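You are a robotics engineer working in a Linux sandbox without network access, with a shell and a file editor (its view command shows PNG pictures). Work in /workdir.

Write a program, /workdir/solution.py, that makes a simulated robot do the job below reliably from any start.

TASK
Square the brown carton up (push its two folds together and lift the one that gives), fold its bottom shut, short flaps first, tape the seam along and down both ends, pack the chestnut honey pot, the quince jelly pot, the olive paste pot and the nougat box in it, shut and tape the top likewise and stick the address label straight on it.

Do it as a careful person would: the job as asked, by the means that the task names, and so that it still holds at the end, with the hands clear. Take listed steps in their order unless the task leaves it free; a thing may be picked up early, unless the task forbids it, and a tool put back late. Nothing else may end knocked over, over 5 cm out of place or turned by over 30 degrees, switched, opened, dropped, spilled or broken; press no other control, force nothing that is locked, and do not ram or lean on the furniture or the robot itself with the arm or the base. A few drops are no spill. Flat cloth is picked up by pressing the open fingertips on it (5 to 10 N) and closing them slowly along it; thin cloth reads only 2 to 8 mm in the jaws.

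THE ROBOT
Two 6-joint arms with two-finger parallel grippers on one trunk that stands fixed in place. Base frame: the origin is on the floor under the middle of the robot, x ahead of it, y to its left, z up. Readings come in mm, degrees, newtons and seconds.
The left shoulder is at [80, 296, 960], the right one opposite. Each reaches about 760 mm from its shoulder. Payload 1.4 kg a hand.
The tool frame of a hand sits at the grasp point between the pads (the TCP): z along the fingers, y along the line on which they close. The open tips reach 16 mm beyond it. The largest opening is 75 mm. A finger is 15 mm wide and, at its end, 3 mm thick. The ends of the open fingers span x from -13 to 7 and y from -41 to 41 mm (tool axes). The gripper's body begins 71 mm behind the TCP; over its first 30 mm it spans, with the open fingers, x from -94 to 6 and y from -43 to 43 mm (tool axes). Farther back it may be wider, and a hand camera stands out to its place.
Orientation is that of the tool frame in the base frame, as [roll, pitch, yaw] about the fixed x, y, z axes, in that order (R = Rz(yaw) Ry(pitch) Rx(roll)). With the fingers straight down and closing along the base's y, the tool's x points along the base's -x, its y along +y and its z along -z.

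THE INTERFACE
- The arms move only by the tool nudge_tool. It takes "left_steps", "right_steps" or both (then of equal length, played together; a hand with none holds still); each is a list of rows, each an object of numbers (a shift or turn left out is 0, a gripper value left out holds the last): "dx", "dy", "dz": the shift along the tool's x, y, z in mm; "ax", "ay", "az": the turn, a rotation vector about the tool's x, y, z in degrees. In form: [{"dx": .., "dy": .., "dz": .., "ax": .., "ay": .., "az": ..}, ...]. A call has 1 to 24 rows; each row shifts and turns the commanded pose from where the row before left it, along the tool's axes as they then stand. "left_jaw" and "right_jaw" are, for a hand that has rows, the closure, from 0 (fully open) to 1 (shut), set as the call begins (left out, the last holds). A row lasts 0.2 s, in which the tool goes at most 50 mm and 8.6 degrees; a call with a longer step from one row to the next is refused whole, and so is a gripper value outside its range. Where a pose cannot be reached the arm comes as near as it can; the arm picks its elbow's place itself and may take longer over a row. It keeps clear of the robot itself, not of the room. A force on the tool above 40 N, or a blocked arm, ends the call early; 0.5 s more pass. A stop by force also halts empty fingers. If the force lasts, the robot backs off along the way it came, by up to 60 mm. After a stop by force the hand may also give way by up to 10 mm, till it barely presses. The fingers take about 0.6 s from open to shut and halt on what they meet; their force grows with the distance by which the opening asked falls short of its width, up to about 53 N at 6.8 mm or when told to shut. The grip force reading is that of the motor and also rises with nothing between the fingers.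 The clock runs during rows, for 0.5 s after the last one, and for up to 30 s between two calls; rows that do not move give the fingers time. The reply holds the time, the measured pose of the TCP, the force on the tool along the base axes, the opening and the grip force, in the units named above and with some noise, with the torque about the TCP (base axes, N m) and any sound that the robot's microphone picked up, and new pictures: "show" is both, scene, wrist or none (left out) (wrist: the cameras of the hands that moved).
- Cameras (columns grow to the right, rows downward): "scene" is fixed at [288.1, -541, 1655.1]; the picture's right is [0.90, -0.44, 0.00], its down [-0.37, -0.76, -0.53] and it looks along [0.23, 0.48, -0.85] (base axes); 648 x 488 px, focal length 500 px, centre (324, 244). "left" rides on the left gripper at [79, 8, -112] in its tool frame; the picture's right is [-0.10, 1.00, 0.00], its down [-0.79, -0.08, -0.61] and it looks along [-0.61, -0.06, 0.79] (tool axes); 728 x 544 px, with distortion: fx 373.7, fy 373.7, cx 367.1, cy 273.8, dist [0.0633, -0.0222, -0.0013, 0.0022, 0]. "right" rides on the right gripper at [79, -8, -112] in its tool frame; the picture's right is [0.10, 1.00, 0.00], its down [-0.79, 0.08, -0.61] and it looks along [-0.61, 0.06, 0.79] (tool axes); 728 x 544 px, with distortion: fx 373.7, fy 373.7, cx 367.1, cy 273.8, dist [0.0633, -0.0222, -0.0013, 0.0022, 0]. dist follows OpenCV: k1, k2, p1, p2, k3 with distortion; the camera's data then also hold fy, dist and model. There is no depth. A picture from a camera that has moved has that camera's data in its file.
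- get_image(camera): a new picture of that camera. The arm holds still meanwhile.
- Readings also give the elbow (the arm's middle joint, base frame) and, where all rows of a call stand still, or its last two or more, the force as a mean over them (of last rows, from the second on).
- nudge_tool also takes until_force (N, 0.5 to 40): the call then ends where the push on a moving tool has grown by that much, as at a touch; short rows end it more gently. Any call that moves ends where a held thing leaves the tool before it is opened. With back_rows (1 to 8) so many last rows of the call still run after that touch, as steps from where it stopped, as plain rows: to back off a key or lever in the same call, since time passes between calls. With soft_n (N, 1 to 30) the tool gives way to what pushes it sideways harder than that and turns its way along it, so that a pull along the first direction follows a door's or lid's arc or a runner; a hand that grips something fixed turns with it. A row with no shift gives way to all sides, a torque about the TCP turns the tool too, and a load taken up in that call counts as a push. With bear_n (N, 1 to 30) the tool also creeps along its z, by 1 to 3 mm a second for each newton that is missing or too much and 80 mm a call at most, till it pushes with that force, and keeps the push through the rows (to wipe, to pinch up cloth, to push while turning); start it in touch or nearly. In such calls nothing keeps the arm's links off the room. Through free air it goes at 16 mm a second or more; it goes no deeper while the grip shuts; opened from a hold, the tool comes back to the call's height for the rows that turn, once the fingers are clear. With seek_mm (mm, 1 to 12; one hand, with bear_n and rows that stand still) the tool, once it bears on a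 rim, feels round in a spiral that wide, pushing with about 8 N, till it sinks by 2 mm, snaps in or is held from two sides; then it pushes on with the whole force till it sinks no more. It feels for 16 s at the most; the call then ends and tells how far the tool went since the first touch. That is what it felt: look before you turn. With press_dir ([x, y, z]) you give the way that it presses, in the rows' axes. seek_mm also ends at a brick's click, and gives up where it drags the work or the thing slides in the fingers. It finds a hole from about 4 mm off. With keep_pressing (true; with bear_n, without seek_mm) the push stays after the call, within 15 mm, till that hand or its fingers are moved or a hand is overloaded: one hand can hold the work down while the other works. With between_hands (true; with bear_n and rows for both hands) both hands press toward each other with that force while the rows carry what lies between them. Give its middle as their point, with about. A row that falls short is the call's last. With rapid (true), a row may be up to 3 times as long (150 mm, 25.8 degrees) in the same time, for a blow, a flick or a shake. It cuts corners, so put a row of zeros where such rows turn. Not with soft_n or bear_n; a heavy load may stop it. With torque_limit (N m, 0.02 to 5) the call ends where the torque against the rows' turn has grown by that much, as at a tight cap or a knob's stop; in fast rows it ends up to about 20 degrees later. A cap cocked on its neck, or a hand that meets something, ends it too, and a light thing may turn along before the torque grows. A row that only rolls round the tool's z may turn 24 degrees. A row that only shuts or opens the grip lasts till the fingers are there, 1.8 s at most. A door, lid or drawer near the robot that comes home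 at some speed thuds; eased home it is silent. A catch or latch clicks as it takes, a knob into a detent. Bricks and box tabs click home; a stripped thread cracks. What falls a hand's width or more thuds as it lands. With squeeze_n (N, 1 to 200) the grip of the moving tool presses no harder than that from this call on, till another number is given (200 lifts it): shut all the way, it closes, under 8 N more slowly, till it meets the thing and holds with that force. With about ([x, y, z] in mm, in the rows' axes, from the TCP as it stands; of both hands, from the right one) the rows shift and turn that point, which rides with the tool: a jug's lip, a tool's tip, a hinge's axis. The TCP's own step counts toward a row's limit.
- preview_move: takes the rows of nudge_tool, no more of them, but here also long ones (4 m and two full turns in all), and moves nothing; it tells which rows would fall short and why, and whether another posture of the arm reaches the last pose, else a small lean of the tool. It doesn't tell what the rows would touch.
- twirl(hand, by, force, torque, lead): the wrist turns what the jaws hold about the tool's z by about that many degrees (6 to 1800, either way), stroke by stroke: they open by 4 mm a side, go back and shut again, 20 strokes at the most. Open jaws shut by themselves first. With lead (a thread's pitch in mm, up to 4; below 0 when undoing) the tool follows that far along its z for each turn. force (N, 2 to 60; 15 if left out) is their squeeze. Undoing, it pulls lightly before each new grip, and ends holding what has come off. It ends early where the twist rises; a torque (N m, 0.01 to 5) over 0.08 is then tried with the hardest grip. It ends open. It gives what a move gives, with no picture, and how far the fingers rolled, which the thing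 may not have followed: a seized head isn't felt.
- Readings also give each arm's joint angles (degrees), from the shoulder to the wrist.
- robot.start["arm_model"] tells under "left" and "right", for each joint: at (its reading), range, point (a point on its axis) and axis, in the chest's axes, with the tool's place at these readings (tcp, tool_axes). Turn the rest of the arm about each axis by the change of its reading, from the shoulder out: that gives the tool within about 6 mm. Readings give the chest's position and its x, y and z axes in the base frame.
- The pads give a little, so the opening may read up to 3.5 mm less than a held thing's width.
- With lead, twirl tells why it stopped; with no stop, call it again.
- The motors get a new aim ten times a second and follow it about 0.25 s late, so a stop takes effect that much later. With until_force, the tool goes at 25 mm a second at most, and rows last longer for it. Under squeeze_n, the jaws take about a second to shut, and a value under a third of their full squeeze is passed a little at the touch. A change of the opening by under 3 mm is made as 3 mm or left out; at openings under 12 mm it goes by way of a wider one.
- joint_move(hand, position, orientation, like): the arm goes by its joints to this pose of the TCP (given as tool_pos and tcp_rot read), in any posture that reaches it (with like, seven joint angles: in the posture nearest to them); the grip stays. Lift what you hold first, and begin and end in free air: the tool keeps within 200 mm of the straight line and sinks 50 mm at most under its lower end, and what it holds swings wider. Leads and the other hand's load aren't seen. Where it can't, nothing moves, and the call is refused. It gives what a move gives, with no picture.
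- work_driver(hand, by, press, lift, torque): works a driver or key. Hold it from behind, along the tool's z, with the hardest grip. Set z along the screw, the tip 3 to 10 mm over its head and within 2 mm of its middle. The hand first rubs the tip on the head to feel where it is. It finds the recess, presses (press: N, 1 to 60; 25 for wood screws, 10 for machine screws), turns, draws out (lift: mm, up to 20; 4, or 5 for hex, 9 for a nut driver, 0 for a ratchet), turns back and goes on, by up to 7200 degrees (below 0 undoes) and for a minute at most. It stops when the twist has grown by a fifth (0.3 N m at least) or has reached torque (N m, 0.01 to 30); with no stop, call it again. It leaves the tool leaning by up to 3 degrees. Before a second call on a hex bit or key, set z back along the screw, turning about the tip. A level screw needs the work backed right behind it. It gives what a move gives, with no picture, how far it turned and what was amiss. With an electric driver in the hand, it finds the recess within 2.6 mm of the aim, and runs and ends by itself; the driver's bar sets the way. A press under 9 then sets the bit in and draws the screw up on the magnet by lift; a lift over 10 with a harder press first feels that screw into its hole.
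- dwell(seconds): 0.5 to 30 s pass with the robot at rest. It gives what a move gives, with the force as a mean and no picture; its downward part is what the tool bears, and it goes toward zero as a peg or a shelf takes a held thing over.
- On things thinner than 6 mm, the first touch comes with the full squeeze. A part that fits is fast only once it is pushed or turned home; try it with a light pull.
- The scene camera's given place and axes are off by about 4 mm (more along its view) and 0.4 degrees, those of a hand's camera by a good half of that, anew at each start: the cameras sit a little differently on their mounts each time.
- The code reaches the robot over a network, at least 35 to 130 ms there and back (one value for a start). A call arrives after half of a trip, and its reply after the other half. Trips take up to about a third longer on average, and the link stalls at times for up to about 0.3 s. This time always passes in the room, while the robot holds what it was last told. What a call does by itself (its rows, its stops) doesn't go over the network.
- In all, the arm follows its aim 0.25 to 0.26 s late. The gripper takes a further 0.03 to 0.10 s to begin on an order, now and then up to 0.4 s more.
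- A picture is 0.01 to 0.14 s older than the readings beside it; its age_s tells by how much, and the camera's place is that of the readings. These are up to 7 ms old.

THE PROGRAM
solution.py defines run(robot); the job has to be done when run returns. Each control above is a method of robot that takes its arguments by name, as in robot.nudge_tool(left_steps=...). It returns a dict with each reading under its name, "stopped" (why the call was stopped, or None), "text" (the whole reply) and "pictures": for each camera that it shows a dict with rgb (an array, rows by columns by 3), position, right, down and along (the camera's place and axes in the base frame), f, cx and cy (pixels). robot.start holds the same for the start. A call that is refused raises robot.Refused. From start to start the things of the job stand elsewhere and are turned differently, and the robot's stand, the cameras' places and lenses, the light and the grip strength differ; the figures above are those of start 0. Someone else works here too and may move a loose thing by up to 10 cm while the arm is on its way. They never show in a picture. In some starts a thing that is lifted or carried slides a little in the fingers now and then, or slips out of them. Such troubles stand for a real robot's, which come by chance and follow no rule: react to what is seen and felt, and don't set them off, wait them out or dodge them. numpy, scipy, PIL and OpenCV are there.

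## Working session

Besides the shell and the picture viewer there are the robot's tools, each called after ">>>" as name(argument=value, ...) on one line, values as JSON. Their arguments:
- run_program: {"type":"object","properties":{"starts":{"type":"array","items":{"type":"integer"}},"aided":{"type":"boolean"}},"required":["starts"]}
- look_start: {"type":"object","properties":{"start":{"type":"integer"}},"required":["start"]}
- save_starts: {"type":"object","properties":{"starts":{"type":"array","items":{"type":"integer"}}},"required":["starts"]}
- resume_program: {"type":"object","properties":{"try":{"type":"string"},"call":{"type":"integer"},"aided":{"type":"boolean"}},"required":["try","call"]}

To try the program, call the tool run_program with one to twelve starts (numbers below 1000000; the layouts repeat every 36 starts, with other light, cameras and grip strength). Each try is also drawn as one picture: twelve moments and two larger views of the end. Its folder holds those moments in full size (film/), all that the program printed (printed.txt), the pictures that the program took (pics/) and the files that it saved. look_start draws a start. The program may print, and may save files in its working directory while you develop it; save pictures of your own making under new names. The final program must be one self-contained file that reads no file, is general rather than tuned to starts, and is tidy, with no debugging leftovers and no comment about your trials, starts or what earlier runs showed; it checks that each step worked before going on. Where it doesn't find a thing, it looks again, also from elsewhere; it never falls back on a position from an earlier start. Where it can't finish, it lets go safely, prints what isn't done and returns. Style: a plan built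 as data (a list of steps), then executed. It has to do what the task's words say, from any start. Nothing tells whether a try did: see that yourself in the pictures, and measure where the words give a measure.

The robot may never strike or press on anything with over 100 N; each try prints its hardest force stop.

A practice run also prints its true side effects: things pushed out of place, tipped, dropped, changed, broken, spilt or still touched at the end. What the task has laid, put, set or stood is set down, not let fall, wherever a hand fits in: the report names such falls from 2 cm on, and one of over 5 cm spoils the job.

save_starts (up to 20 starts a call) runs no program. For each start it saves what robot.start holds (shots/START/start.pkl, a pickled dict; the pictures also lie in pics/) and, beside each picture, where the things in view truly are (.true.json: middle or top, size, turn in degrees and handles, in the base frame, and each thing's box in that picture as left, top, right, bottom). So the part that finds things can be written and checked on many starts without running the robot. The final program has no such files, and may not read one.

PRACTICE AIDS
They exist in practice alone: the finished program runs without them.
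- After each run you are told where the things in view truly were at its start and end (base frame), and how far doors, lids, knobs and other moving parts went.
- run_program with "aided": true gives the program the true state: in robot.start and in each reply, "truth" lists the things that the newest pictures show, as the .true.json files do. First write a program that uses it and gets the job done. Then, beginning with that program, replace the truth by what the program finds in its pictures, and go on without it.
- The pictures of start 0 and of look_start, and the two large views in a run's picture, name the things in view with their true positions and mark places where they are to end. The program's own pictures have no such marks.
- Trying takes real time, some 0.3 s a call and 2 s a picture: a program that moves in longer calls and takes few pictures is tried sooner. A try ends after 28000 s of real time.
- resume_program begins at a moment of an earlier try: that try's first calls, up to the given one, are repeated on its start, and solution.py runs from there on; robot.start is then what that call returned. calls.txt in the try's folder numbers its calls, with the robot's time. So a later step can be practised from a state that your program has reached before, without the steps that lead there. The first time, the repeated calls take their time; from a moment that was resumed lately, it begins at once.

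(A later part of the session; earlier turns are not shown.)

```bash
cd /workdir; cat src/d_carton.py src/d_things.py
```

```text
# ---------------------------------------------------------------- the carton

LENGTH, WIDTH, CARD, FLAP = 220.0, 160.0, 3.5, 81.0
HINGE = (50.5, 47.0, 50.5, 47.0)
FRONT, LEFT_END, BACK, RIGHT_END = range(4)
BOTTOM, TOP = 0, 1
FLAT = 2.0


class Carton:
    """Own axes: x to its left end, y from front wall to back wall, z to its top, from the tube's middle.

    spot: x, y and yaw on the table. Lying on its front wall, its top points the way of the yaw, and from
    there it is tipped about its long axis: by 90 it stands on its head, by 270 upright. opened is the
    angle between front wall and left end. flaps[BOTTOM or TOP][wall] is 90 when shut.
    """

    def __init__(self, spot, opened=FLAT, tipped=0.0, flaps=np.zeros((2, 4)), lift=0.0):
        self.spot, self.opened, self.tipped, self.lift = np.array(spot, float), opened, tipped, lift
        self.flaps = np.array(flaps, float)
        end = HINGE[FRONT] + (FLAP if sin(tipped) > 0 else CARD / 2)
        height = abs(cos(tipped)) * (CARD + sin(opened) * WIDTH / 2) + abs(sin(tipped)) * end
        self.frame = (flat_pose(*spot, TABLE + height + lift) @ pose(rotation=spin(1, tipped) @ axes(X, Y))
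                      @ pose(-cos(opened) * WIDTH / 2 * X))
        self.ahead, self.left = spin(2, spot[2]).T[:2]

    def changed(self, **changes):
        return Carton(**{key: getattr(self, key) for key in ('spot', 'opened', 'tipped', 'flaps', 'lift')} | changes)

    def moved(self, move):
        return self.changed(spot=np.r_[place(move, np.r_[self.spot[:2], 0])[:2], self.spot[2] + yaw_of(move[:3, 0])])

    def placed(self, middle, wall, direction):
        """The carton with its middle at a place, and a wall facing a direction."""
        here = self.frame[:3, 3] * (1, 1, 0)
        return self.moved(flat_pose(*middle, yaw_of(direction) - yaw_of(self.outward(wall)), 0) @ pose(-here))

    def opened_to(self, angle, keep):
        """The carton at another angle, with one wall left where it is."""
        was, spot = self.boxes()[keep].frame, self.spot.copy()
        spot[2] += wrap(yaw_of(was[:3, 0]) - yaw_of(self.changed(opened=angle).boxes()[keep].frame[:3, 0]))
        spot[:2] += (was - self.changed(opened=angle, spot=spot).boxes()[keep].frame)[:2, 3]
        return self.changed(opened=angle, spot=spot)

    def folded(self, end, angles):
        """The carton with the flaps of some walls at other angles."""
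        flaps = self.flaps.copy()
        flaps[end, list(angles)] = list(angles.values())
        return self.changed(flaps=flaps)

    def on_flap(self, end, wall, out, along=0.0):
        """A point on a flap's outer face, so far out from its hinge and along it from the middle; and the normal."""
        frame, outer = self.flap(end, wall).frame, -1 if end == TOP else 1
        return place(frame, [along, outer * CARD / 2, out - FLAP / 2]), outer * frame[:3, 1]

    def outward(self, wall):
        folds = self.folds()
        return self.frame[:3, :3] @ unit(np.cross(folds[(wall + 1) % 4] - folds[wall], Z))

    def wall_toward(self, direction):
        return max(range(4), key=lambda wall: self.outward(wall) @ direction)

    def folds(self):
        side = vec(-cos(self.opened), sin(self.opened), 0) * WIDTH
        front = np.array([-X, X]) * LENGTH / 2
        return np.vstack([front, front[::-1] + side]) - side / 2

    def boxes(self):
        """Four walls, four bottom flaps, four top flaps."""
        folds, walls, flaps = self.folds(), [], ([], [])
        for k in range(4):
            a, b = folds[k], folds[(k + 1) % 4]
            along = unit(b - a)
            out = np.cross(along, Z)
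            middle = (a + b) / 2 + out * CARD / 2
            walls.append(Box(self.frame @ pose(middle, axes(Z, along)), (norm(b - a), CARD, 2 * HINGE[k])))
            for end, up in ((BOTTOM, -Z), (TOP, Z)):
                reach = up * cos(self.flaps[end, k]) - out * sin(self.flaps[end, k])
                frame = pose(middle + up * HINGE[k] + reach * FLAP / 2, axes(reach, along))
                flaps[end].append(Box(self.frame @ frame, (norm(b - a) - 6, CARD, FLAP)))
        return walls + flaps[BOTTOM] + flaps[TOP]

    def balls(self, frame):
        """Balls along the tube's edges and across its walls, in the axes of a frame."""
        folds = self.folds()
        ring = np.vstack([np.linspace(a, b, 4, endpoint=False) for a, b in zip(folds, np.roll(folds, -1, 0))])
        ends = HINGE[FRONT] - 6 + FLAP * cos(self.flaps.min(1))
        middles = np.vstack([ring + z * Z for z in np.linspace(-ends[BOTTOM], ends[TOP], 5)])
        return np.c_[place(inverse(frame) @ self.frame, middles), np.full(len(middles), 14)]

    def rim(self):
        """Points a little inside the edges of walls and flaps."""
        return np.vstack([place(box.frame, [(x, 0, z) for x in (-1, 0, 1) for z in (-1, 1)] * (box.half - 4))
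                          for box in self.boxes()])

    def flap(self, end, wall):
        return self.boxes()[4 + 4 * end + wall]

    def parts(self):
        return [box.corners() for box in self.boxes()]


def table_map(views, colour, z, cell=6.0):
    """A plan of the table: above 0 where the colour shows at height z, below 0 where bare table does."""
    xs, ys = np.arange(100, 900, cell), np.arange(-800, 550, cell)
    grid = np.stack([*np.meshgrid(xs, ys, indexing='ij'), np.full((len(xs), len(ys)), z)], -1)
    score = sum(view.sample(colour, grid) - view.sample('table', grid) for view in views)
    return grid, (score / np.maximum(sum(view.sees(grid).astype(int) for view in views), 1)).astype(np.float32)


def best_rectangle(grid, score, size, rim, yaws):
    """x, y, yaw and score of the rectangle that is fullest inside and emptiest around."""
    cell = grid[1, 0, 0] - grid[0, 0, 0]
    steps = np.arange(-(count := int((norm(size) / 2 + rim) / cell) + 1), count + 1) * cell
    offsets, best = np.stack(np.meshgrid(steps, steps, indexing='ij'), -1), (0, 0, 0, -np.inf)
    for yaw in yaws:
        out = (np.abs(offsets @ spin(2, yaw)[:2, :2]) - np.asarray(size) / 2).max(-1)
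        inside, around = out < 0, (out > 0) & (out < rim)
        fits = cv2.filter2D(score, -1, (inside / inside.sum() - 0.6 * around / around.sum()).astype(np.float32),
                            borderType=cv2.BORDER_CONSTANT)
        where = np.unravel_index(fits.argmax(), fits.shape)
        if fits[where] > best[3]:
            best = (*grid[where][:2], yaw, fits[where])
    return best


def flat_shape(values):
    return {'card': Carton(values).parts()}


def spot_flat_carton(views):
    """A first guess at where the flat carton lies; None if it does not show."""
    x, y, yaw, score = best_rectangle(*table_map(views, 'card', TABLE + 9), (262, 380), 30, range(-90, 90, 3))
    return vec(x - 80 * sin(yaw), y + 80 * cos(yaw), yaw) if score > 0.5 else None


def half_turned(spot):
    return np.r_[place(flat_pose(*spot), [0, -WIDTH, 0])[:2], wrap(spot[2] + 180)]


def right_way_round(spot, views):
    """The flat carton's outline is the same both ways round; the slots between its flaps are not."""
    frame, darkness = flat_pose(*spot, TABLE + 11), []
    for slot in (-50, -110):
        points = place(frame, [[[s * x, slot + y, 0] for s in (-1, 1) for x in range(62, 124, 6)]
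                               for y in range(-16, 17, 2)])
        depth = 0.0
        for view in views:
            seen = view.sees(points).all(0)
            if seen.sum() > 3:
                level = view.at(view.colours[..., 2], view.project(points))[:, seen].mean(1)
                depth += (np.median(level) - level.min()) * seen.sum()
        darkness.append(depth)
    return spot if darkness[0] >= darkness[1] else half_turned(spot)


# ---------------------------------------------------------------- the tape gun

# Own axes: from the roller's middle, x from the handle to the roller, z up as it lies on the table.
ROLLER, GUN_HEIGHT = 12.0, 29.0
HANDLE = block((-294, -166), (22, 42), (-16, 16))


def gun_shape(frame):
    return {'tape': [place(frame, drum(-104.5, 59, 54, (-24, 24)))],
            'red': [place(frame, drum(-104.5, 59, 37, (24, 25))), HANDLE.moved(frame).corners()]}


def gun_boxes(frame):
    roll = [Box(frame @ flat_pose(-104.5, 59, yaw, 0), (104, 60, 58)) for yaw in (0, 60, 120)]
    return roll + [HANDLE.moved(frame), block((-100, 12), (-12, 28), (-29, 25), frame),
                   block((-177, -100), (5, 45), (-29, -25), frame)]


def gun_balls(frame):
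    balls = ([(x, y, z, 28) for x, y, z in drum(-104.5, 59, 28, [0], 6)] + [(x, 32, 0, 17) for x in range(-280, -160, 28)]
             + [(x, y, z, 14) for x, y in ((0, 0), (-22, 14), (-50, 12)) for z in (-14, 14)])
    return np.c_[place(frame, np.array(balls)[:, :3]), np.array(balls)[:, 3]]


def gun_grasp(lean, roll=180.0, along=-190.0):
    """The tool frame on the handle, in the gun's axes."""
    return pose((along, 32, 0), spin(1, -lean) @ DOWN @ spin(2, roll))


def gun_at(point, way, lean):
    """The gun with its roller at a point, set to roll along a level way, its handle leaning ahead from upright."""
    return pose(point, axes(np.cross(Z, way), -Z) @ spin(2, lean))


def spot_gun(views):
    """The frame of the gun that lies on the table; None if it does not show."""
    hub = pose((-104.5, 59, 0))
    frames = table_moves(vec(450, -300, TABLE), 450, 8)[0] @ flat_pose(450, -300, 0, TABLE + GUN_HEIGHT)
    score = match(views, [('red', drum(0, 0, 25, [25], 8), 0.5), ('tape', drum(0, 0, 46, [24], 12), 0.5)], frames)
    frames = frames[score.argmax()] @ pose(rotation=spin(2, np.arange(0.0, 360, 3))) @ inverse(hub)
    turned_score = match(views, [('red', [(x, 32, 16) for x in range(-285, -170, 12)], 1)], frames)
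    if min(score.max(), turned_score.max()) < 0.55:
        return None
    guess = frames[turned_score.argmax()]
    fit = Fit(lambda v: gun_shape(flat_pose(*v, guess[2, 3])), [*guess[:2, 3], yaw_of(guess[:3, 0])], (12, 12, 4), views, 16)
    return flat_pose(*fit.values, guess[2, 3]) if fit.quality > 0.4 else None


# ---------------------------------------------------------------- the goods

HONEY, QUINCE, OLIVE, NOUGAT = GOODS = ('chestnut honey pot', 'quince jelly pot', 'olive paste pot', 'nougat box')
TINTS = {HONEY: ('yellow', 'tape'), QUINCE: ('white', 'red'), OLIVE: ('table', 'olive'), NOUGAT: ('blue', 'blue')}
SLOTS = {HONEY: (-79, 16), QUINCE: (-32, -16), OLIVE: (15, 16), NOUGAT: (76, -21)}


def good_at(name, x, y, yaw=0.0, floor=TABLE):
    kind, size = (Box, (60, 40, 70)) if name == NOUGAT else (Drum, (52, 52, 66))
    return kind(flat_pose(x, y, yaw, floor + size[2] / 2), size)


def good_shape(name, frame):
    if name == NOUGAT:
        return {'blue': [Box(frame, (60, 40, 70)).corners()]}
    lid = place(frame, drum(0, 0, 24, (22, 33)))
    return {'other': [place(frame, drum(0, 0, 26, (-29, 17))), lid], TINTS[name][0]: [lid]}


def spot_good(name, views, about, reach, screens):
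    """A good that stands within reach of a place; None if it does not show there."""
    (top, side), ring = TINTS[name], drum(0, 0, 22, (-22, 6), 12)
    frames = table_moves(about, reach, 6)[0] @ good_at(name, *about[:2]).frame
    score = match(views, [(top, drum(0, 0, 17, [33], 8), 0.35), (side, np.c_[ring, unit(ring * (1, 1, 0))], 0.65)], frames)
    if score.max() < 0.45:
        return None
    frame = frames[score.argmax()]
    if name == NOUGAT:
        frames = table_moves(frame[:3, 3], 15, 3, range(0, 180, 6))[0] @ frame
        inside = [(x, y, z) for x in (-25, 0, 25) for y in (-15, 15) for z in (-30, 35)]
        frame = frames[match(views, [('blue', inside, 1)], frames).argmax()]
    fit = Fit(lambda v: good_shape(name, good_at(name, *v).frame), [*frame[:2, 3], yaw_of(frame[:3, 0])], (8, 8, 10),
              views, 16, {'other': screens}, gap=5)
    return good_at(name, *fit.values)


# ---------------------------------------------------------------- the table and the leaflet on it

def table_edge(views, outward, distances, along):
    """How far out in a direction the table shows."""
    points = np.outer(distances, outward)[:, None] + np.outer(along, np.abs(np.cross(outward, Z))) + TABLE * Z
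    bare = sum(view.sample('table', points) for view in views) > 0.5 * sum(view.sees(points) * 1 for view in views)
    return distances[bare.mean(1) > 0.25].max(initial=distances[0])


def spot_leaflet(views, edge):
    """Blocks for the leaflet that stands like a tent behind the carton; None if it does not show."""
    middle = vec(edge + 450, -250, TABLE)
    frames = table_moves(middle, 250, 10, range(-24, 25, 3))[0] @ pose(middle)
    marks = [('white', [(4, y, 10) for y in range(-195, 196, 65)], 0.5),
             ('table', [(-12, y, 0) for y in range(-195, 196, 130)] + [(10, -228, 0), (10, 228, 0)], 0.5)]
    score = match(views, marks, frames)
    frame = frames[score.argmax()]
    if score.max() > 0.65:
        return [block((-4, 120), (-218, 218), (0, 305), frame @ pose(rotation=spin(1, 18)))]
    return None


# ---------------------------------------------------------------- the label

# Own axes: from the middle of the edge that stands out of the feeder, x along the label, z up.
LABEL_HEIGHT = 75.0
LABEL = block((0, 115), (-38, 38), (-0.2, 0))
FEEDER = [block((33, 142), (-59, 59), (-LABEL_HEIGHT, -1)), block((24, 33), (-50, 50), (-6, -1))]


def spot_label(views):
    """The frame of the label on its feeder; None if it does not show."""
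    middle = vec(560, 100, TABLE + LABEL_HEIGHT)
    frames = table_moves(middle, 330, 8, range(-56, 57, 8))[0] @ pose(middle - 70 * X)
    around = [(x, y, 0) for x in (50, 75, 100, 128) for y in (-49, 49)] + [(128, y, 0) for y in (-20, 20)]
    score = match(views, [('white', [(x, y, 0) for x in (8, 40, 75, 105) for y in (-30, 30)], 0.5), ('dark', around, 0.5)],
                  frames)
    if score.max() < 0.6:
        return None
    guess = frames[score.argmax()]
    fit = Fit(lambda v: {'white': [LABEL.moved(flat_pose(*v)).corners()]}, [*guess[:2, 3], yaw_of(guess[:3, 0]), middle[2]],
              (12, 12, 6, 2), views, 16, gap=7)
    return flat_pose(*fit.values) if fit.quality > 0.5 else None
```

```bash
cd /workdir; cat src/b_vision.py dev/dv.py
```

```text
# ---------------------------------------------------------------- pictures

TABLE_TINT = vec(-0.23, -0.25)


def ramp(values, zero, one):
    return np.clip((values - zero) / (one - zero), 0, 1)


def log_colours(rgb):
    """Per pixel: log(red / green), log(blue / green), log(green)."""
    level = np.log(cv2.GaussianBlur(rgb.astype(np.float32), (0, 0), 0.8) + 4)
    return np.dstack([level[..., 0] - level[..., 1], level[..., 2] - level[..., 1], level[..., 1]])


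def colour_cast(rgb):
    """A camera's colour cast and brightness, taken from the green table."""
    colours = log_colours(rgb)
    green = (colours[..., 0] < -0.05) & (colours[..., 1] < -0.1) & (colours[..., 2] > 3.8)
    if green.mean() < 0.01:
        return vec(0, 0, 4.8)
    return np.median(colours[green], 0) - np.r_[TABLE_TINT, 0]


COLOURS = {
    'table': lambda r, b, v: ramp(r, -0.04, -0.14) * ramp(b, 0, -0.1) * ramp(b, -0.85, -0.5) * ramp(v, -1.3, -0.9),
    'card': lambda r, b, v: (np.minimum(ramp(r, -0.2, 0.17), ramp(b, -0.1, -0.32)) * ramp(r, 0.5, 0.36)
                             * ramp(b, -0.85, -0.62) * ramp(v, -2.0, -1.3)),
    'red': lambda r, b, v: ramp(r, 0.1, 0.8) * ramp(b, -0.9, -0.55),
    'tape': lambda r, b, v: ramp(b, -0.45, -0.95) * ramp(r, 0.0, 0.25),
    'yellow': lambda r, b, v: ramp(r, -0.1, 0.02) * ramp(r, 0.32, 0.22) * ramp(b, -0.4, -0.52) * ramp(b, -1.0, -0.8),
    'olive': lambda r, b, v: ramp(b, -0.45, -0.75) * ramp(r, 0.1, -0.05),
    'other': lambda r, b, v: np.maximum.reduce([ramp(r, -0.18, 0), ramp(b, -0.4, -0.8), ramp(b, -0.15, 0.2)]),
    'white': lambda r, b, v: ramp(np.hypot(r, b), 0.3, 0.1) * ramp(v, -0.1, 0.4),
    'blue': lambda r, b, v: ramp(b - r, 0.15, 0.6),
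    'dark': lambda r, b, v: ramp(np.hypot(r + 0.06, b - 0.05), 0.26, 0.14) * ramp(v, 0.25, -0.1),
}


def camera_frame(picture):
    axes_given = np.array([picture['right'], picture['down'], picture['along']], float).T
    return pose(picture['position'], Rotation.from_matrix(axes_given).as_matrix())


def own_hand_parts(width):
    """Convex parts of the gripper in the tool frame."""
    fingers = [[(x, s * (width / 2 + y), z) for x, y, z in
                [(-13, 0, 14), (7, 0, 14), (-13, 4, 14), (7, 4, 14), (5, 0, -68), (5, 28, -68), (5, 28, -55),
                 (-92, 0, -68), (-92, 28, -68), (-92, 0, -55), (-92, 28, -55)]] for s in (-1, 1)]
    return [np.array(finger, float) for finger in fingers] + [block((-94, 8), (-46, 46), (-112, -61)).corners()]


class View:
    """A picture free of distortion, with the camera's frame and the pixels that tell nothing."""

    def __init__(self, camera, picture, cast):
        self.camera, self.read = camera, camera_frame(picture)
        self.frame, self.q = self.read, None
        self.focal, self.centre = vec(picture['f'], picture.get('fy', picture['f'])), vec(picture['cx'], picture['cy'])
        self.rgb = np.ascontiguousarray(picture['rgb'])
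        self.hidden = np.zeros(self.rgb.shape[:2], np.uint8)
        if 'dist' in picture:
            lens = np.array([[self.focal[0], 0, self.centre[0]], [0, self.focal[1], self.centre[1]], [0, 0, 1]])
            self.rgb = cv2.undistort(self.rgb, lens, np.array(picture['dist'], float))
            inside = cv2.undistort(255 - self.hidden, lens, np.array(picture['dist'], float))
            self.hidden = cv2.dilate((inside < 250).astype(np.uint8), np.ones((5, 5)))
        self.colours = log_colours(self.rgb) - cast.astype(np.float32)
        self.likeness = {}

    def like(self, colour):
        if colour not in self.likeness:
            self.likeness[colour] = COLOURS[colour](*np.moveaxis(self.colours, 2, 0)).astype(np.float32)
        return self.likeness[colour]

    def local(self, points, frame=None):
        frame = self.frame if frame is None else frame
        return (np.asarray(points, float) - frame[:3, 3]) @ frame[:3, :3]

    def project(self, points, frame=None):
        local = self.local(points, frame)
        return local[..., :2] / np.maximum(local[..., 2:], 8) * self.focal + self.centre

    def ray(self, pixels):
        flat = (np.asarray(pixels, float) - self.centre) / self.focal
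        return unit(np.concatenate([flat, np.ones(flat.shape[:-1] + (1,))], -1) @ self.frame[:3, :3].T)

    def on_level(self, pixels, z):
        ray = self.ray(pixels)
        return self.frame[:3, 3] + ray * (z - self.frame[2, 3]) / ray[..., 2:]

    def outline(self, parts, frame=None, grow=0):
        mask = np.zeros_like(self.hidden)
        for part in parts:
            if self.local(part, frame)[:, 2].max() > 8:
                hull = cv2.convexHull(np.clip(self.project(part, frame) * 8, -2e5, 2e5).astype(np.int32))
                cv2.fillConvexPoly(mask, hull, 1, shift=3)
        return cv2.dilate(mask, np.ones((2 * grow + 1,) * 2)) if grow else mask

    def hide_balls(self, middles, radii):
        for pixel, depth, radius in zip(self.project(middles), self.local(middles)[:, 2], radii):
            if depth > radius + 20 and np.abs(pixel).max() < 3000:
                cv2.circle(self.hidden, tuple(int(p) for p in pixel), int((radius + 5) * self.focal[0] / depth), 1, -1)

    def at(self, image, pixels, outside=0.0, order=1):
        return map_coordinates(image, [pixels[..., 1], pixels[..., 0]], order=order, cval=outside)

    def sees(self, points):
        return (self.at(self.hidden, self.project(points), 1, 0) == 0) & (self.local(points)[..., 2] > 20)

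    def sample(self, colour, points):
        """How much of the colour shows at these points; 0 where they can't be seen."""
        return self.at(self.like(colour), self.project(points)) * self.sees(points)


def rim_samples(view, frame, parts, hidden, gap):
    """Points along the outline of convex parts: (corner, corner, share), their pixels and outward normals."""
    corners, pairs, first = view.project(np.vstack(parts), frame), [], 0
    ahead = view.local(np.vstack(parts), frame)[:, 2] > 15
    for part in parts:
        hull = first + cv2.convexHull(corners[first:first + len(part)].astype(np.float32), returnPoints=False).ravel()
        if ahead[hull].all() and len(hull) > 2:
            pairs += list(zip(hull, np.roll(hull, -1)))
        first += len(part)
    pairs = np.array(pairs, int).reshape(-1, 2)
    counts = np.clip(norm(corners[pairs[:, 1]] - corners[pairs[:, 0]]) / gap + 0.7, 0, 40).astype(int)
    a, b = np.repeat(pairs, counts, 0).T
    share = np.concatenate([(np.arange(n) + 0.5) / n for n in counts if n] or [[]])[:, None]
    points = np.vstack(parts)
    pixels = view.project(points[a] * (1 - share) + points[b] * share, frame)
    along = unit(corners[b] - corners[a])
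    normals = np.c_[along[:, 1], -along[:, 0]]
    covered = view.outline(parts, frame)
    free = view.at(hidden, pixels, 1, 0) == 0
    for out in (1.6, 5):
        free &= view.at(covered, pixels + out * normals, 1, 0) == 0
    return a[free], b[free], share[free], pixels[free], normals[free]


def find_steps(view, image, hidden, pixels, normals, reach, width=3):
    """Where the image drops most along each normal: distance in pixels, and size of the drop."""
    steps = np.arange(-reach - width, reach + width + 1)
    lines = pixels[:, None] + steps[None, :, None] * normals[:, None]
    values, blind = view.at(image, lines), view.at(hidden, lines, 1, 0)
    count = 2 * reach + 1
    drop = sum(values[:, width - k:][:, :count] - values[:, width + k:][:, :count] for k in range(1, width + 1)) / width
    drop[(blind[:, :count] + blind[:, 2 * width:]) > 0] = 0
    best = np.clip((drop * (1 - 0.3 * (steps[width:-width] / reach) ** 2)).argmax(1), 1, count - 2)
    before, peak, after = (drop[np.arange(len(best)), best + k] for k in (-1, 0, 1))
    return best - reach + np.clip(0.5 * (before - after) / np.minimum(before - 2 * peak + after, -1e-6), -1, 1), peak


class Fit:
    """Fits the outlines of a model to pictures.

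    shape(values) gives {colour: convex parts}; screens, in the same form, are where outlines can't be told.
    Each camera may also lie a little off its frame. With sway, the cameras' frames depend on further
    unknowns: sway(view, extra) gives the frame.
    """

    def __init__(self, shape, guess, spread, views, reach=24, screens=(), sway=None, extra_spread=(), gap=12):
        self.shape, self.views, self.gap = shape, views, gap
        self.sway = sway or (lambda view, extra: view.frame)
        self.own, self.shared = len(guess), len(guess) + len(extra_spread)
        slack = [vec(.8, .8, .8, .12, .12, .12) if sway else vec(2.5, 2.5, 2.5, .5, .5, .5) for _ in views]
        self.prior = np.r_[guess, np.zeros(len(extra_spread) + 6 * len(views))]
        self.spread = np.concatenate([spread, extra_spread] + slack)
        self.all = self.prior.copy()
        self.hidden = [{colour: view.hidden | view.outline(parts, grow=2) for colour, parts in dict(screens).items()}
                       for view in views]
        for radius in [r for r in (48, 36, 24, 24, 16, 16, 10, 10, 6, 4, 4) if r <= reach]:
            self.improve(radius)
        self.values, self.extra = self.all[:self.own], self.all[self.own:self.shared]

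    def frame(self, index, values=None):
        values = self.all if values is None else values
        return nudged(self.sway(self.views[index], values[self.own:self.shared]), values[self.shared + 6 * index:][:6])

    def improve(self, radius):
        tiny, unit_steps = 1e-3, np.eye(len(self.all))
        shapes = [self.shape(self.all[:self.own] + tiny * step[:self.own]) for step in unit_steps[:self.own]]
        shape, slopes, misses, looked = self.shape(self.all[:self.own]), [], [], 0
        for index, view in enumerate(self.views):
            frame = self.frame(index)
            others = [*range(self.own, self.shared), *range(self.shared + 6 * index, self.shared + 6 * index + 6)]
            frames = [self.frame(index, self.all + tiny * unit_steps[k]) for k in others]
            for colour, parts in shape.items():
                hidden = self.hidden[index].get(colour, view.hidden)
                a, b, share, pixels, normals = rim_samples(view, frame, parts, hidden, self.gap)
                miss, drop = find_steps(view, view.like(colour), hidden, pixels, normals, radius)
                good, looked = drop > 0.3, looked + len(a)

                def across(model, camera):
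                    points = np.vstack(model[colour])
                    moved = view.project(points[a] * (1 - share) + points[b] * share, camera) - pixels
                    return (moved * normals).sum(1)[good] / tiny
                slope = np.zeros((good.sum(), len(self.all)))
                slope[:, :self.own] = np.transpose([across(model, frame) for model in shapes])
                slope[:, others] = np.transpose([across(shape, camera) for camera in frames])
                slopes.append(slope)
                misses.append(miss[good])
        slope, miss, scale = np.vstack(slopes), np.concatenate(misses), max(radius / 4, 0.9)
        change, stiffness = np.zeros(len(self.all)), self.spread ** -2.0
        for soften in (3, 1.5, 1, 1):
            weight = 1 / (1 + ((miss - slope @ change) / (scale * soften)) ** 2) / (2 * scale) ** 2
            system = slope.T @ (slope * weight[:, None]) + np.diag(stiffness)
            change = np.linalg.solve(system, slope.T @ (weight * miss) + stiffness * (self.prior - self.all))
        self.all = self.all + change
        self.matched = int((np.abs(miss - slope @ change) < 2).sum())
        self.quality = self.matched / max(looked, 1)
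        self.system, self.doubt = system, np.sqrt(np.diag(np.linalg.inv(system)))[:self.own]


def table_moves(about, reach, step, turns=(0,)):
    """Ways in which a thing may have been shifted on the table and turned about a point; and how far."""
    steps = np.arange(-int(reach / step), int(reach / step) + 1) * step
    x, y, yaw = np.reshape(np.meshgrid(steps, steps, turns), (3, -1))
    return pose(about + np.c_[x, y, 0 * x], spin(2, yaw)) @ pose(-about), np.hypot(x, y) + 2 * np.abs(yaw)


def match(views, marks, frames):
    """For each frame of a thing, how well its marks (colour, points, weight) show: 1 at best.

    Points may come with normals; they then count only where they face the camera.
    """
    score, turns = np.zeros(len(frames)), np.swapaxes(frames[:, :3, :3], 1, 2)
    for colour, given, weight in marks:
        given = np.asarray(given, float)
        points, shown, seen = given[:, :3] @ turns + frames[:, None, :3, 3], 0.0, 0.0
        for view in views:
            pixels = np.rint(view.project(points)).astype(int)
            column, row = (np.clip(pixels[..., k], 0, size - 1) for k, size in enumerate(view.hidden.shape[::-1]))
            sees = (view.hidden[row, column] == 0) & (column == pixels[..., 0]) & (row == pixels[..., 1])
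            if given.shape[1] > 3:
                sees &= (unit(view.frame[:3, 3] - points) * (given[:, 3:] @ turns)).sum(-1) > 0.3
            shown, seen = shown + (view.like(colour)[row, column] * sees).mean(1), seen + sees.mean(1)
        score += weight * (shown + 0.06) / (seen + 0.15)
    return score
"""development harness: checkpoints, logging"""
import sys, pickle, os, time, traceback, gzip
sys.path.insert(0,'/workdir/dev')
from main import *
import main
np.set_printoptions(precision=1,suppress=True,linewidth=220)
class Proxy:
    def __init__(s,r,n=0): s._r=r; s.n=n; s.start=r.start; s.Refused=r.Refused; s.truth={}; s.t=0; s.fresh={}
    def __getattr__(s,k):
        f=getattr(s._r,k)
        def g(**kw):
            r=f(**kw); s.n+=1; s.t=r.get('t',s.t)
            if r.get('truth'): s.fresh={t['name']:t for t in r['truth']}; s.truth.update(s.fresh)
            if r.get('stopped'): print(f'  STOP#{s.n}',r['stopped'][:110])
            for l in r.get('text','').split('\n'):
                if not l.startswith(('heard: rip','left_','right_','t:','chest','left joints','right joints','stopped','taken','force stops','stops so')) and l.strip() and 'stops so far' not in l: print(f'  #{s.n}',l[:150])
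            return r
        return g
def state(job,tag='',cams=('scene',),gun=False,names=()):
    rb=job.rig.robot; T={}; vs=[]
    for c in cams: vs.append(job.rig.picture(c)); T.update(rb.fresh)
    o=f'{tag} #{rb.n} |'
    for n,t in sorted(T.items(),key=lambda k:(k[0].split()[-2:],k[0])):
        if n=='brown carton': o+=f" C{[int(v) for v in t['centre']]} y{t['yaw']:.0f} t{t['tilt']}"
        elif 'flap' in n or 'wall' in n:
            if n.endswith(('right wall','back wall')) and 'brown carton left wall' in T: continue
            o+=' '+''.join(w[0] for w in n.split()[2:]).replace('bf','B').replace('tf','T')+f"{t['now']:.0f}"
        elif ('gun' in n and gun) or ('tape' in n and 'gun' not in n) or any(k in n for k in names): o+=f" {n[:10]}{t.get('centre')} y{t.get('yaw')} t{t.get('tilt')}"
    print(o); return vs
def rep(job,h,tag=''):
    a=job.rig[h]; e=change_between(a.tool,a.goal)
    print(f'{tag} {h[0]} p{a.tool[:3,3]} lag{e[:3]} {e[3:]} F{a.force} w{a.width} q{a.q.round().astype(int)}')
def save(job,name):
    rb=job.rig.robot; job.rig.robot=None; keep={k:job.__dict__.pop(k) for k in ('views','fit') if k in job.__dict__}
    pickle.dump((job,rb.n,rb.truth),open(f'ck_{name}.pkl','wb')); job.rig.robot=rb; job.__dict__.update(keep); print(f'== {name} call {rb.n} t{rb.t}')
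def restore(robot,run,name):
    job,n,truth=pickle.load(open(f'/workdir/runs/{run}/ck_{name}.pkl','rb')); job.rig.robot=Proxy(robot,n); job.rig.robot.truth=truth
    for k,v in Job.__new__(Job).__dict__.items(): pass
    job.__dict__.setdefault('gun',None); job.rig.__dict__.setdefault('heard',[]); c=job.carton
    if c is not None and 'tipped' not in c.__dict__: job.keep(Carton(np.r_[place(c.frame,c.folds()[:2].mean(0))[:2],yaw_of(c.frame[:3,2])],c.opened))
    return job
def begin(robot):
    rb=Proxy(robot); rb.truth={t['name']:t for t in robot.start.get('truth',[])}; return Job(rb)
def dump(obj,name):
    for v in obj.get('views',[]): v.likeness={}; v.colours=v.colours.astype(np.float16)
    pickle.dump(obj,open(name,'wb'))
    for v in obj.get('views',[]): v.colours=v.colours.astype(np.float32)
def undump(name):
    obj=pickle.load(open(name,'rb'))
    for v in obj.get('views',[]): v.colours=v.colours.astype(np.float32)
    return obj
def draw(view,parts=(),frame=None,col=(255,0,255),im=None,wire=False):
    if im is None:
        im=view.rgb[:,:,::-1].copy(); cv2.drawContours(im,cv2.findContours(view.hidden,1,1)[0],-1,(255,255,0),1)
    if wire:
        for p in parts: cv2.polylines(im,[cv2.convexHull(np.clip(view.project(p,frame)*8,-2e5,2e5).astype(np.int32))],True,col,1,shift=3)
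    elif len(parts): cv2.drawContours(im,cv2.findContours(view.outline(parts,frame),1,1)[0],-1,col,1)
    return im
def truth_things(job):
    T=job.rig.robot.truth; job.rig.things.pop('unknown',None)
    for n,t in T.items():
        if 'centre' in t and 'size' in t and 'carton' not in n and 'label' not in n.replace('label feeder','') and 'gun' not in n:
            job.rig.things[n]=[Box(flat_pose(*t['centre'][:2],t['yaw'],t['centre'][2]),t['size'])]
    print(list(job.rig.things))
def tip_pose(point,rotation): return pose(point-rotation@TIP,rotation)
def pad_pose(point,rotation,width,side): return pose(point-rotation@vec(-1,side*width/2,15),rotation)
def check(job,h,T,skip=('table','carton','other'),w=None):
    q,room=job.rig[h].reach(T); c=job.rig.clearance(h,q,skip=skip,width=w); print(h,q.round(),round(float(room)),round(float(c))); return room>0 and c>-3
def tilts(rig,n,z,spread,x=None):
    zz=unit(unit(z)+rig.random.normal(0,1,(n,3))*rig.random.uniform(0,spread,(n,1)))
    R=axes(zz,rig.random.normal(0,1,(n,3)) if x is None else np.broadcast_to(x,(n,3))+rig.random.normal(0,spread,(n,3)))
    return R,np.degrees(np.arccos(np.clip(zz@unit(z),-1,1)))
def spot_of(job):
    x,y,yaw=job.carton.spot; F=flat_pose(x,y,yaw,0)
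    return (lambda s,u,z: place(F,[u,110-s,z])),F[:3,0],F[:3,1]
def now(job,*names):
    T=job.rig.robot.truth; return [T.get('brown carton '+n,{}).get('now') for n in names]
def cs(job,tag=''):
    c=job.carton; print(f'{tag} fit {c.spot} o{c.opened:.0f} B{c.flaps[0].round().astype(int)} T{c.flaps[1].round().astype(int)} q{job.fit.quality:.2f}/{job.fit.matched}')
def sheet(job,views,name,parts=None,scale=.6,cols=3):
    ims=[cv2.resize(draw(v,job.carton.parts() if parts is None else parts,wire=True),(int(728*scale),int(544*scale)),interpolation=cv2.INTER_AREA) for v in views]
    ims+=[ims[0]*0]*(-len(ims)%min(cols,len(ims))); cv2.imwrite(name,np.vstack([np.hstack(ims[i:i+cols]) for i in range(0,len(ims),cols)]))
def why(rig,hand,ways,cost=0,skip=(),width=None,work=None,margin=0,other=None):
    q,room=rig[hand].reach(ways); ok=np.where(room.min(1)>3)[0]; print(' WHY',hand,'reach',len(ok),'of',len(q),'per pt',(room>3).sum(0))
    if not len(ok): k=room.min(1).argmax(); print('  best room',room[k],q[k,room[k].argmin()]); return
    ok=ok[:1200]; g=np.concatenate([rig.clearance(hand,q[p],skip,width,work,other) for p in np.array_split(ok,len(ok)//40+1)]); print('  clear per pt',(g>0).sum(0))
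    k=ok[g.min(1).argmax()]; m,r=rig[hand].balls(q[k],width); out=[]
    for n,bs in [('trunk',TRUNK),*rig.things.items(),('work',work or [])]:
        if n in skip: continue
        for i,b in enumerate(bs):
            d=b.distance(m)-r
            if n=='work': d[...,-20:]+=MAY_TOUCH
            j=np.unravel_index(d.argmin(),d.shape); out.append((round(float(d.min())),n,i,'pt',int(j[0]),'ball',int(j[1])))
    o=rig[LEFT if hand==RIGHT else RIGHT].balls(other); d=(norm(m[...,:,None,:]-o[0][...,None,:,:])-o[1]-r[:,None]-8); j=np.unravel_index(d.argmin(),d.shape); out.append((round(float(d.min())),'other',[int(v) for v in j]))
    print('  gaps',g[g.min(1).argmax()],'z',ways[k,0,:3,2]*100,ways[k,-1,:3,2]*100,sorted(out,key=lambda v:v[0])[:3])
_choose=Rig.choose
def _c(s,*a,**k):
    try: return _choose(s,*a,**k)
    except Trouble:
        if VERBOSE[0]: why(s,*a,**k)
        raise
Rig.choose=_c; VERBOSE=[True]
def gun_truth(job):
    t=[t for n,t in job.rig.robot.truth.items() if 'gun' in n][0]; return flat_pose(*t['centre'][:2],t['yaw'],749)@pose((141,-50.5,0))
def tq(job,h): return np.array(job.rig.reply.get(h+'_ft_torque',[0,0,0]))*10
def others(job,skip=('carton','pot','nougat','feeder','leaflet')):
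    for n,t in job.rig.robot.fresh.items():
        if not any(k in n for k in skip): print('   ',{k:v for k,v in t.items() if k not in('box',)})
def snap(job,name,target,direction,dist=260,hand=LEFT,**k):
    v=job.rig.look(hand,target,direction,dist,**k)
    if v is not None: cv2.imwrite(name,v.rgb[:,:,::-1])
    else: print('no view',name)
    return v
LOG=[]
_play=Rig.play
def _p(s,rows,*a,**k):
    r=_play(s,rows,*a,**k)
    for h in rows: LOG.append(dict(hand=h,aim=s[h].aim,read=s[h].read,force=s[h].force,torque=np.array(s.reply.get(h+'_ft_torque',[0,0,0])),tag=TAG[0]))
    return r
Rig.play=_p; TAG=['']
def tube(job,tag=''):
    rb=job.rig.robot; job.rig.picture('scene'); T=rb.fresh
    ax=[t['axis'] for n,t in T.items() if n.endswith('wall')]
    print(tag,f'#{rb.n}','axis',ax[:1],{n.split()[2][0]:[int(v) for v in t['centre']] for n,t in T.items() if n.endswith('wall')},[int(v) for v in T.get('brown carton',{}).get('centre',[])])
def truth_goods(job):
    for n in GOODS:
        t=job.rig.robot.truth[n]; job.rig.things[n]=[good_at(n,t['centre'][0]-4,t['centre'][1]-2,t['yaw'])]
def goods(job,tag='',cams=('scene',)):
    T={}
    for c in cams: job.rig.picture(c); T.update(job.rig.robot.fresh)
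    print(tag,*[f"{n[:3]}{[int(v) for v in t['centre']]} t{t['tilt']}" for n,t in T.items() if n in GOODS or n=='brown carton'])
def pack_views(job,views,name,**more):
    out=[dict(camera=v.camera,frame=v.frame,focal=v.focal,centre=v.centre,q=v.q,read=v.read,cast=job.rig.casts[v.camera],rgb=cv2.imencode('.jpg',v.rgb[:,:,::-1],[cv2.IMWRITE_JPEG_QUALITY,97,cv2.IMWRITE_JPEG_SAMPLING_FACTOR,cv2.IMWRITE_JPEG_SAMPLING_FACTOR_444])[1],hidden=cv2.imencode('.png',v.hidden)[1]) for v in views if v is not None]
    pickle.dump(dict(views=out,truth=job.rig.robot.truth,**more),open(name,'wb'))
def load_views(name):
    o=pickle.load(open(name,'rb')); vs=[]
    for d in o['views']:
        F=d['frame']; v=View(d['camera'],dict(rgb=cv2.imdecode(d['rgb'],1)[:,:,::-1],f=d['focal'][0],fy=d['focal'][1],cx=d['centre'][0],cy=d['centre'][1],position=F[:3,3],right=F[:3,0],down=F[:3,1],along=F[:3,2]),d['cast'])
        v.hidden=cv2.imdecode(d['hidden'],0); v.q=d['q']; v.read=d['read']; vs.append(v)
    o['views']=vs; return o
```

```bash
cd /workdir; ls runs | tail -12; cat runs/077_start5/log.txt; cat solution.py; cat dev/dry.py; ls runs/077_start5 | head -30; du -sh runs; df -h . | tail -1
```

```text
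073_start17
073_start24
073_start30
073_start4
073_start9
074_start9
075_start9
076_start9
077_start0
077_start13
077_start17
077_start5
>> 0 find the flat carton 0s
== 0 call 43 t75.8
>> 1 find the other things 56s
table 250.0 490.0 bench [ 420. -120.] [380. -55.]
   [end] #58 bB0 rB-0 C[368,-72,722] y-85 t0 bT0 rT-0
== 1 call 58 t110.0
>> 2 square the carton up 84s
right [17.6  8.5 23.9] [393.6   3.3 837.6] [ 82.5  -2.7 -56.4] [ 56.9  25.3 -78.3]
slide [363.6 -72.7   4.4] [474.3 -89.4 -20.5] 26
chestnut honey pot [20.9 24.7  0.9] 7.573641870473573 [ -1.4 -13.1 -99.1] [ -7.9 -10.5 -99.1]
51.2
   [lifted] #65 fB0 lB0 C[368,-72,722] y-85 t0 !chestnut hon[423,147,818] y-100 t0 lw2 fT0 lT0 rT-0
   [down] #71 bB0 rB-0 C[368,-72,722] y-85 t0 !chestnut hon[415,417,753] y-132 t0 bT0 rT-0
aside chestnut honey pot [413.6 414.9]
left [15.  23.9  2.7] [327.2 -32.5 747.3] [ -3.2  -3.4 -99.9] [ -3.2  -3.4 -99.9]
right [47.3 20.4  0. ] [ 340.8 -288.7  747. ] [  -0.    0. -100.] [  -0.    0. -100.]
   [pinned] #104 bB0 fB-0 lB0 rB-0 C[496,-98,722] y-112 t0 lw2 bT0 rT-0
       l p[349.9 -82.6 740.2] lag[ -6.2   3.4 -14. ] [ 0.8  3.1 -0.8] F[-5.3  3.6 11.9] w0.0 q[ 65  51 105  -9 118 -53]
       r p[ 406.  -245.3  918.5] lag[0.2 1.6 0.2] [ 0.5  0.4 -0.6] F[-4.   1.1 -0.2] w0.0 q[-5 27 91 72 74 65]
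   [raised] #120 bB-1 fB0 lB-0 rB1 C[511,-84,722] y-110 t0 lw2 fT1 lT-1
       l p[345.9 -81.9 731. ] lag[-2.1  2.6 -4.8] [0.3 0.8 0.2] F[ 0.1 -0.4  2.6] w0.0 q[ 65  52 105  -8 116 -53]
       r p[ 373.8 -113.5  880.5] lag[ 3.8 -1.3 -1.2] [-0.4 -0.1 -0.4] F[-3.3 -1.5  0.6] w0.0 q[ 11  19 118  28  52  43]
   #130 fit [503.9 -85.6 -20.4] o3 B[ 1  0  0 -1] T[0 0 1 0] q0.98/218
   [end] #131 bB-1 fB0 lB-0 rB1 C[511,-84,722] y-110 t0 lw2 bT0 lT-1
== 2 call 131 t231.1
>> 3 stand it on its head 182s
 WHY right reach 0 of 4000 per pt [ 24  67  94 808 895]
  best room [-3.4 -1.4  0.8 -3.3 12.8] [ 70.2  85.8  96.3 -88.  167.  -88.5]
 WHY right reach 0 of 4000 per pt [ 11  55  76 804 896]
  best room [-6.  -2.8 -0.5 -5.1 15.9] [ 70.   85.4  99.  -90.7 162.6 -88.9]
 WHY right reach 0 of 4000 per pt [ 20  63  85 776 883]
  best room [-8.4 -3.8 -1.4 -8.5 19.4] [ 16.7  57.8  13.8  88.1  79.7 -24.3]
3 stand it on its head: NoRoom('the right hand has no room at [375. -31. 729.]') @stand_on_head/upending/first_possible/tried/pick/_c/choose
   [fail] #134 bB-1 fB0 lB-0 rB1 C[511,-84,722] y-110 t0 lw2 bT0 lT-1
import os; os.environ['OPENBLAS_NUM_THREADS']='1'
import sys; sys.path.insert(0,'/workdir/dev')
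from runner import *
def run(robot): go(robot)
"""dry run of solution.py with an ideal robot and blank pictures"""
import sys; sys.path.insert(0,'/workdir/dev'); sys.path.insert(0,'/workdir')
import os; os.makedirs('/tmp/dry',exist_ok=True); os.chdir('/tmp/dry')
import dv
from dv import *
class Fake:
    Refused=KeyError; start={}
    def reply(s):
        r={'stopped':None,'text':'','t':0}
        for h in HANDS:
            r[h+'_tool_pos']=s.T[h][:3,3].tolist(); r[h+'_tcp_rot']=Rotation.from_matrix(s.T[h][:3,:3]).as_euler('xyz',degrees=True).tolist(); r[h+'_width']=s.w[h]; r[h+'_wrist_force']=[0,0,0]; r[h+'_gripper_force']=0
        return r
    def nudge_tool(s,**k):
        for h in HANDS:
            for r in k.get(h+'_steps',[]):
                d=vec(r['dx'],r['dy'],r['dz']); a=vec(r['ax'],r['ay'],r['az'])
                assert norm(d)<=50*(3 if k.get('rapid') else 1) and (norm(a)<=8.6*(3 if k.get('rapid') else 1) or norm(a[:2])<1e-3),r
                s.T[h]=s.T[h]@pose(d,turn(a))
            if h+'_jaw' in k: s.w[h]=75*(1-k[h+'_jaw']) if k[h+'_jaw']<1 or k.get('squeeze_n')!=200 else 21.8
        return s.reply()
    def dwell(s,**k): return s.reply()
    def get_image(s,camera):
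        p=dict(pickle.load(open('/workdir/shots/5/start.pkl','rb'))['pictures'][camera])
        if camera in HANDS:
            F=s.T[camera]@s.job.rig[camera].given_mount; p.update(position=F[:3,3],right=F[:3,0],down=F[:3,1],along=F[:3,2]); p['rgb']=p['rgb']*0
        return {'pictures':{camera:p}}
fake=Fake(); old=dv.restore
def restore(robot,run,name):
    job=old(robot,run,name); fake.T={h:job.rig[h].aim for h in HANDS}; fake.w={h:job.rig[h].width for h in HANDS}; fake.job=job; return job
dv.restore=restore; dv.state=lambda job,tag='',cams=('scene',),**k:[job.rig.picture(c) for c in cams]; dv.rep=dv.goods=dv.tube=lambda *a,**k:None
class F2:
    def __init__(s,shape,guess,*a,**k): s.values=np.array(guess,float); s.quality=1; s.matched=100; s.doubt=s.values*0
dv.Fit=main.Fit=F2
main.Rig.touch=lambda s,ways,far,**k:(s.move({h:shifted(s[h].goal,w*far/2) for h,w in ways.items()}),list(ways))[1]
main.match=dv.match=lambda views,marks,frames:np.ones(len(frames))
main.spot_gun=lambda views:fake.job.gun if fake.job.gun is not None else flat_pose(481,-507,15,749)@pose((141,-50.5,0))
main.GIVE*=0; main.STICK*=0
import solution; t=time.time(); solution.run(fake); print('DRY OK',round(time.time()-t,1))
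calls.txt
ck_0.pkl
ck_1.pkl
ck_2.pkl
film
film.png
log.txt
pics
printed.txt
solution.py
458M	runs
/dev/vda        252G  2.1G   80G   3% /
```

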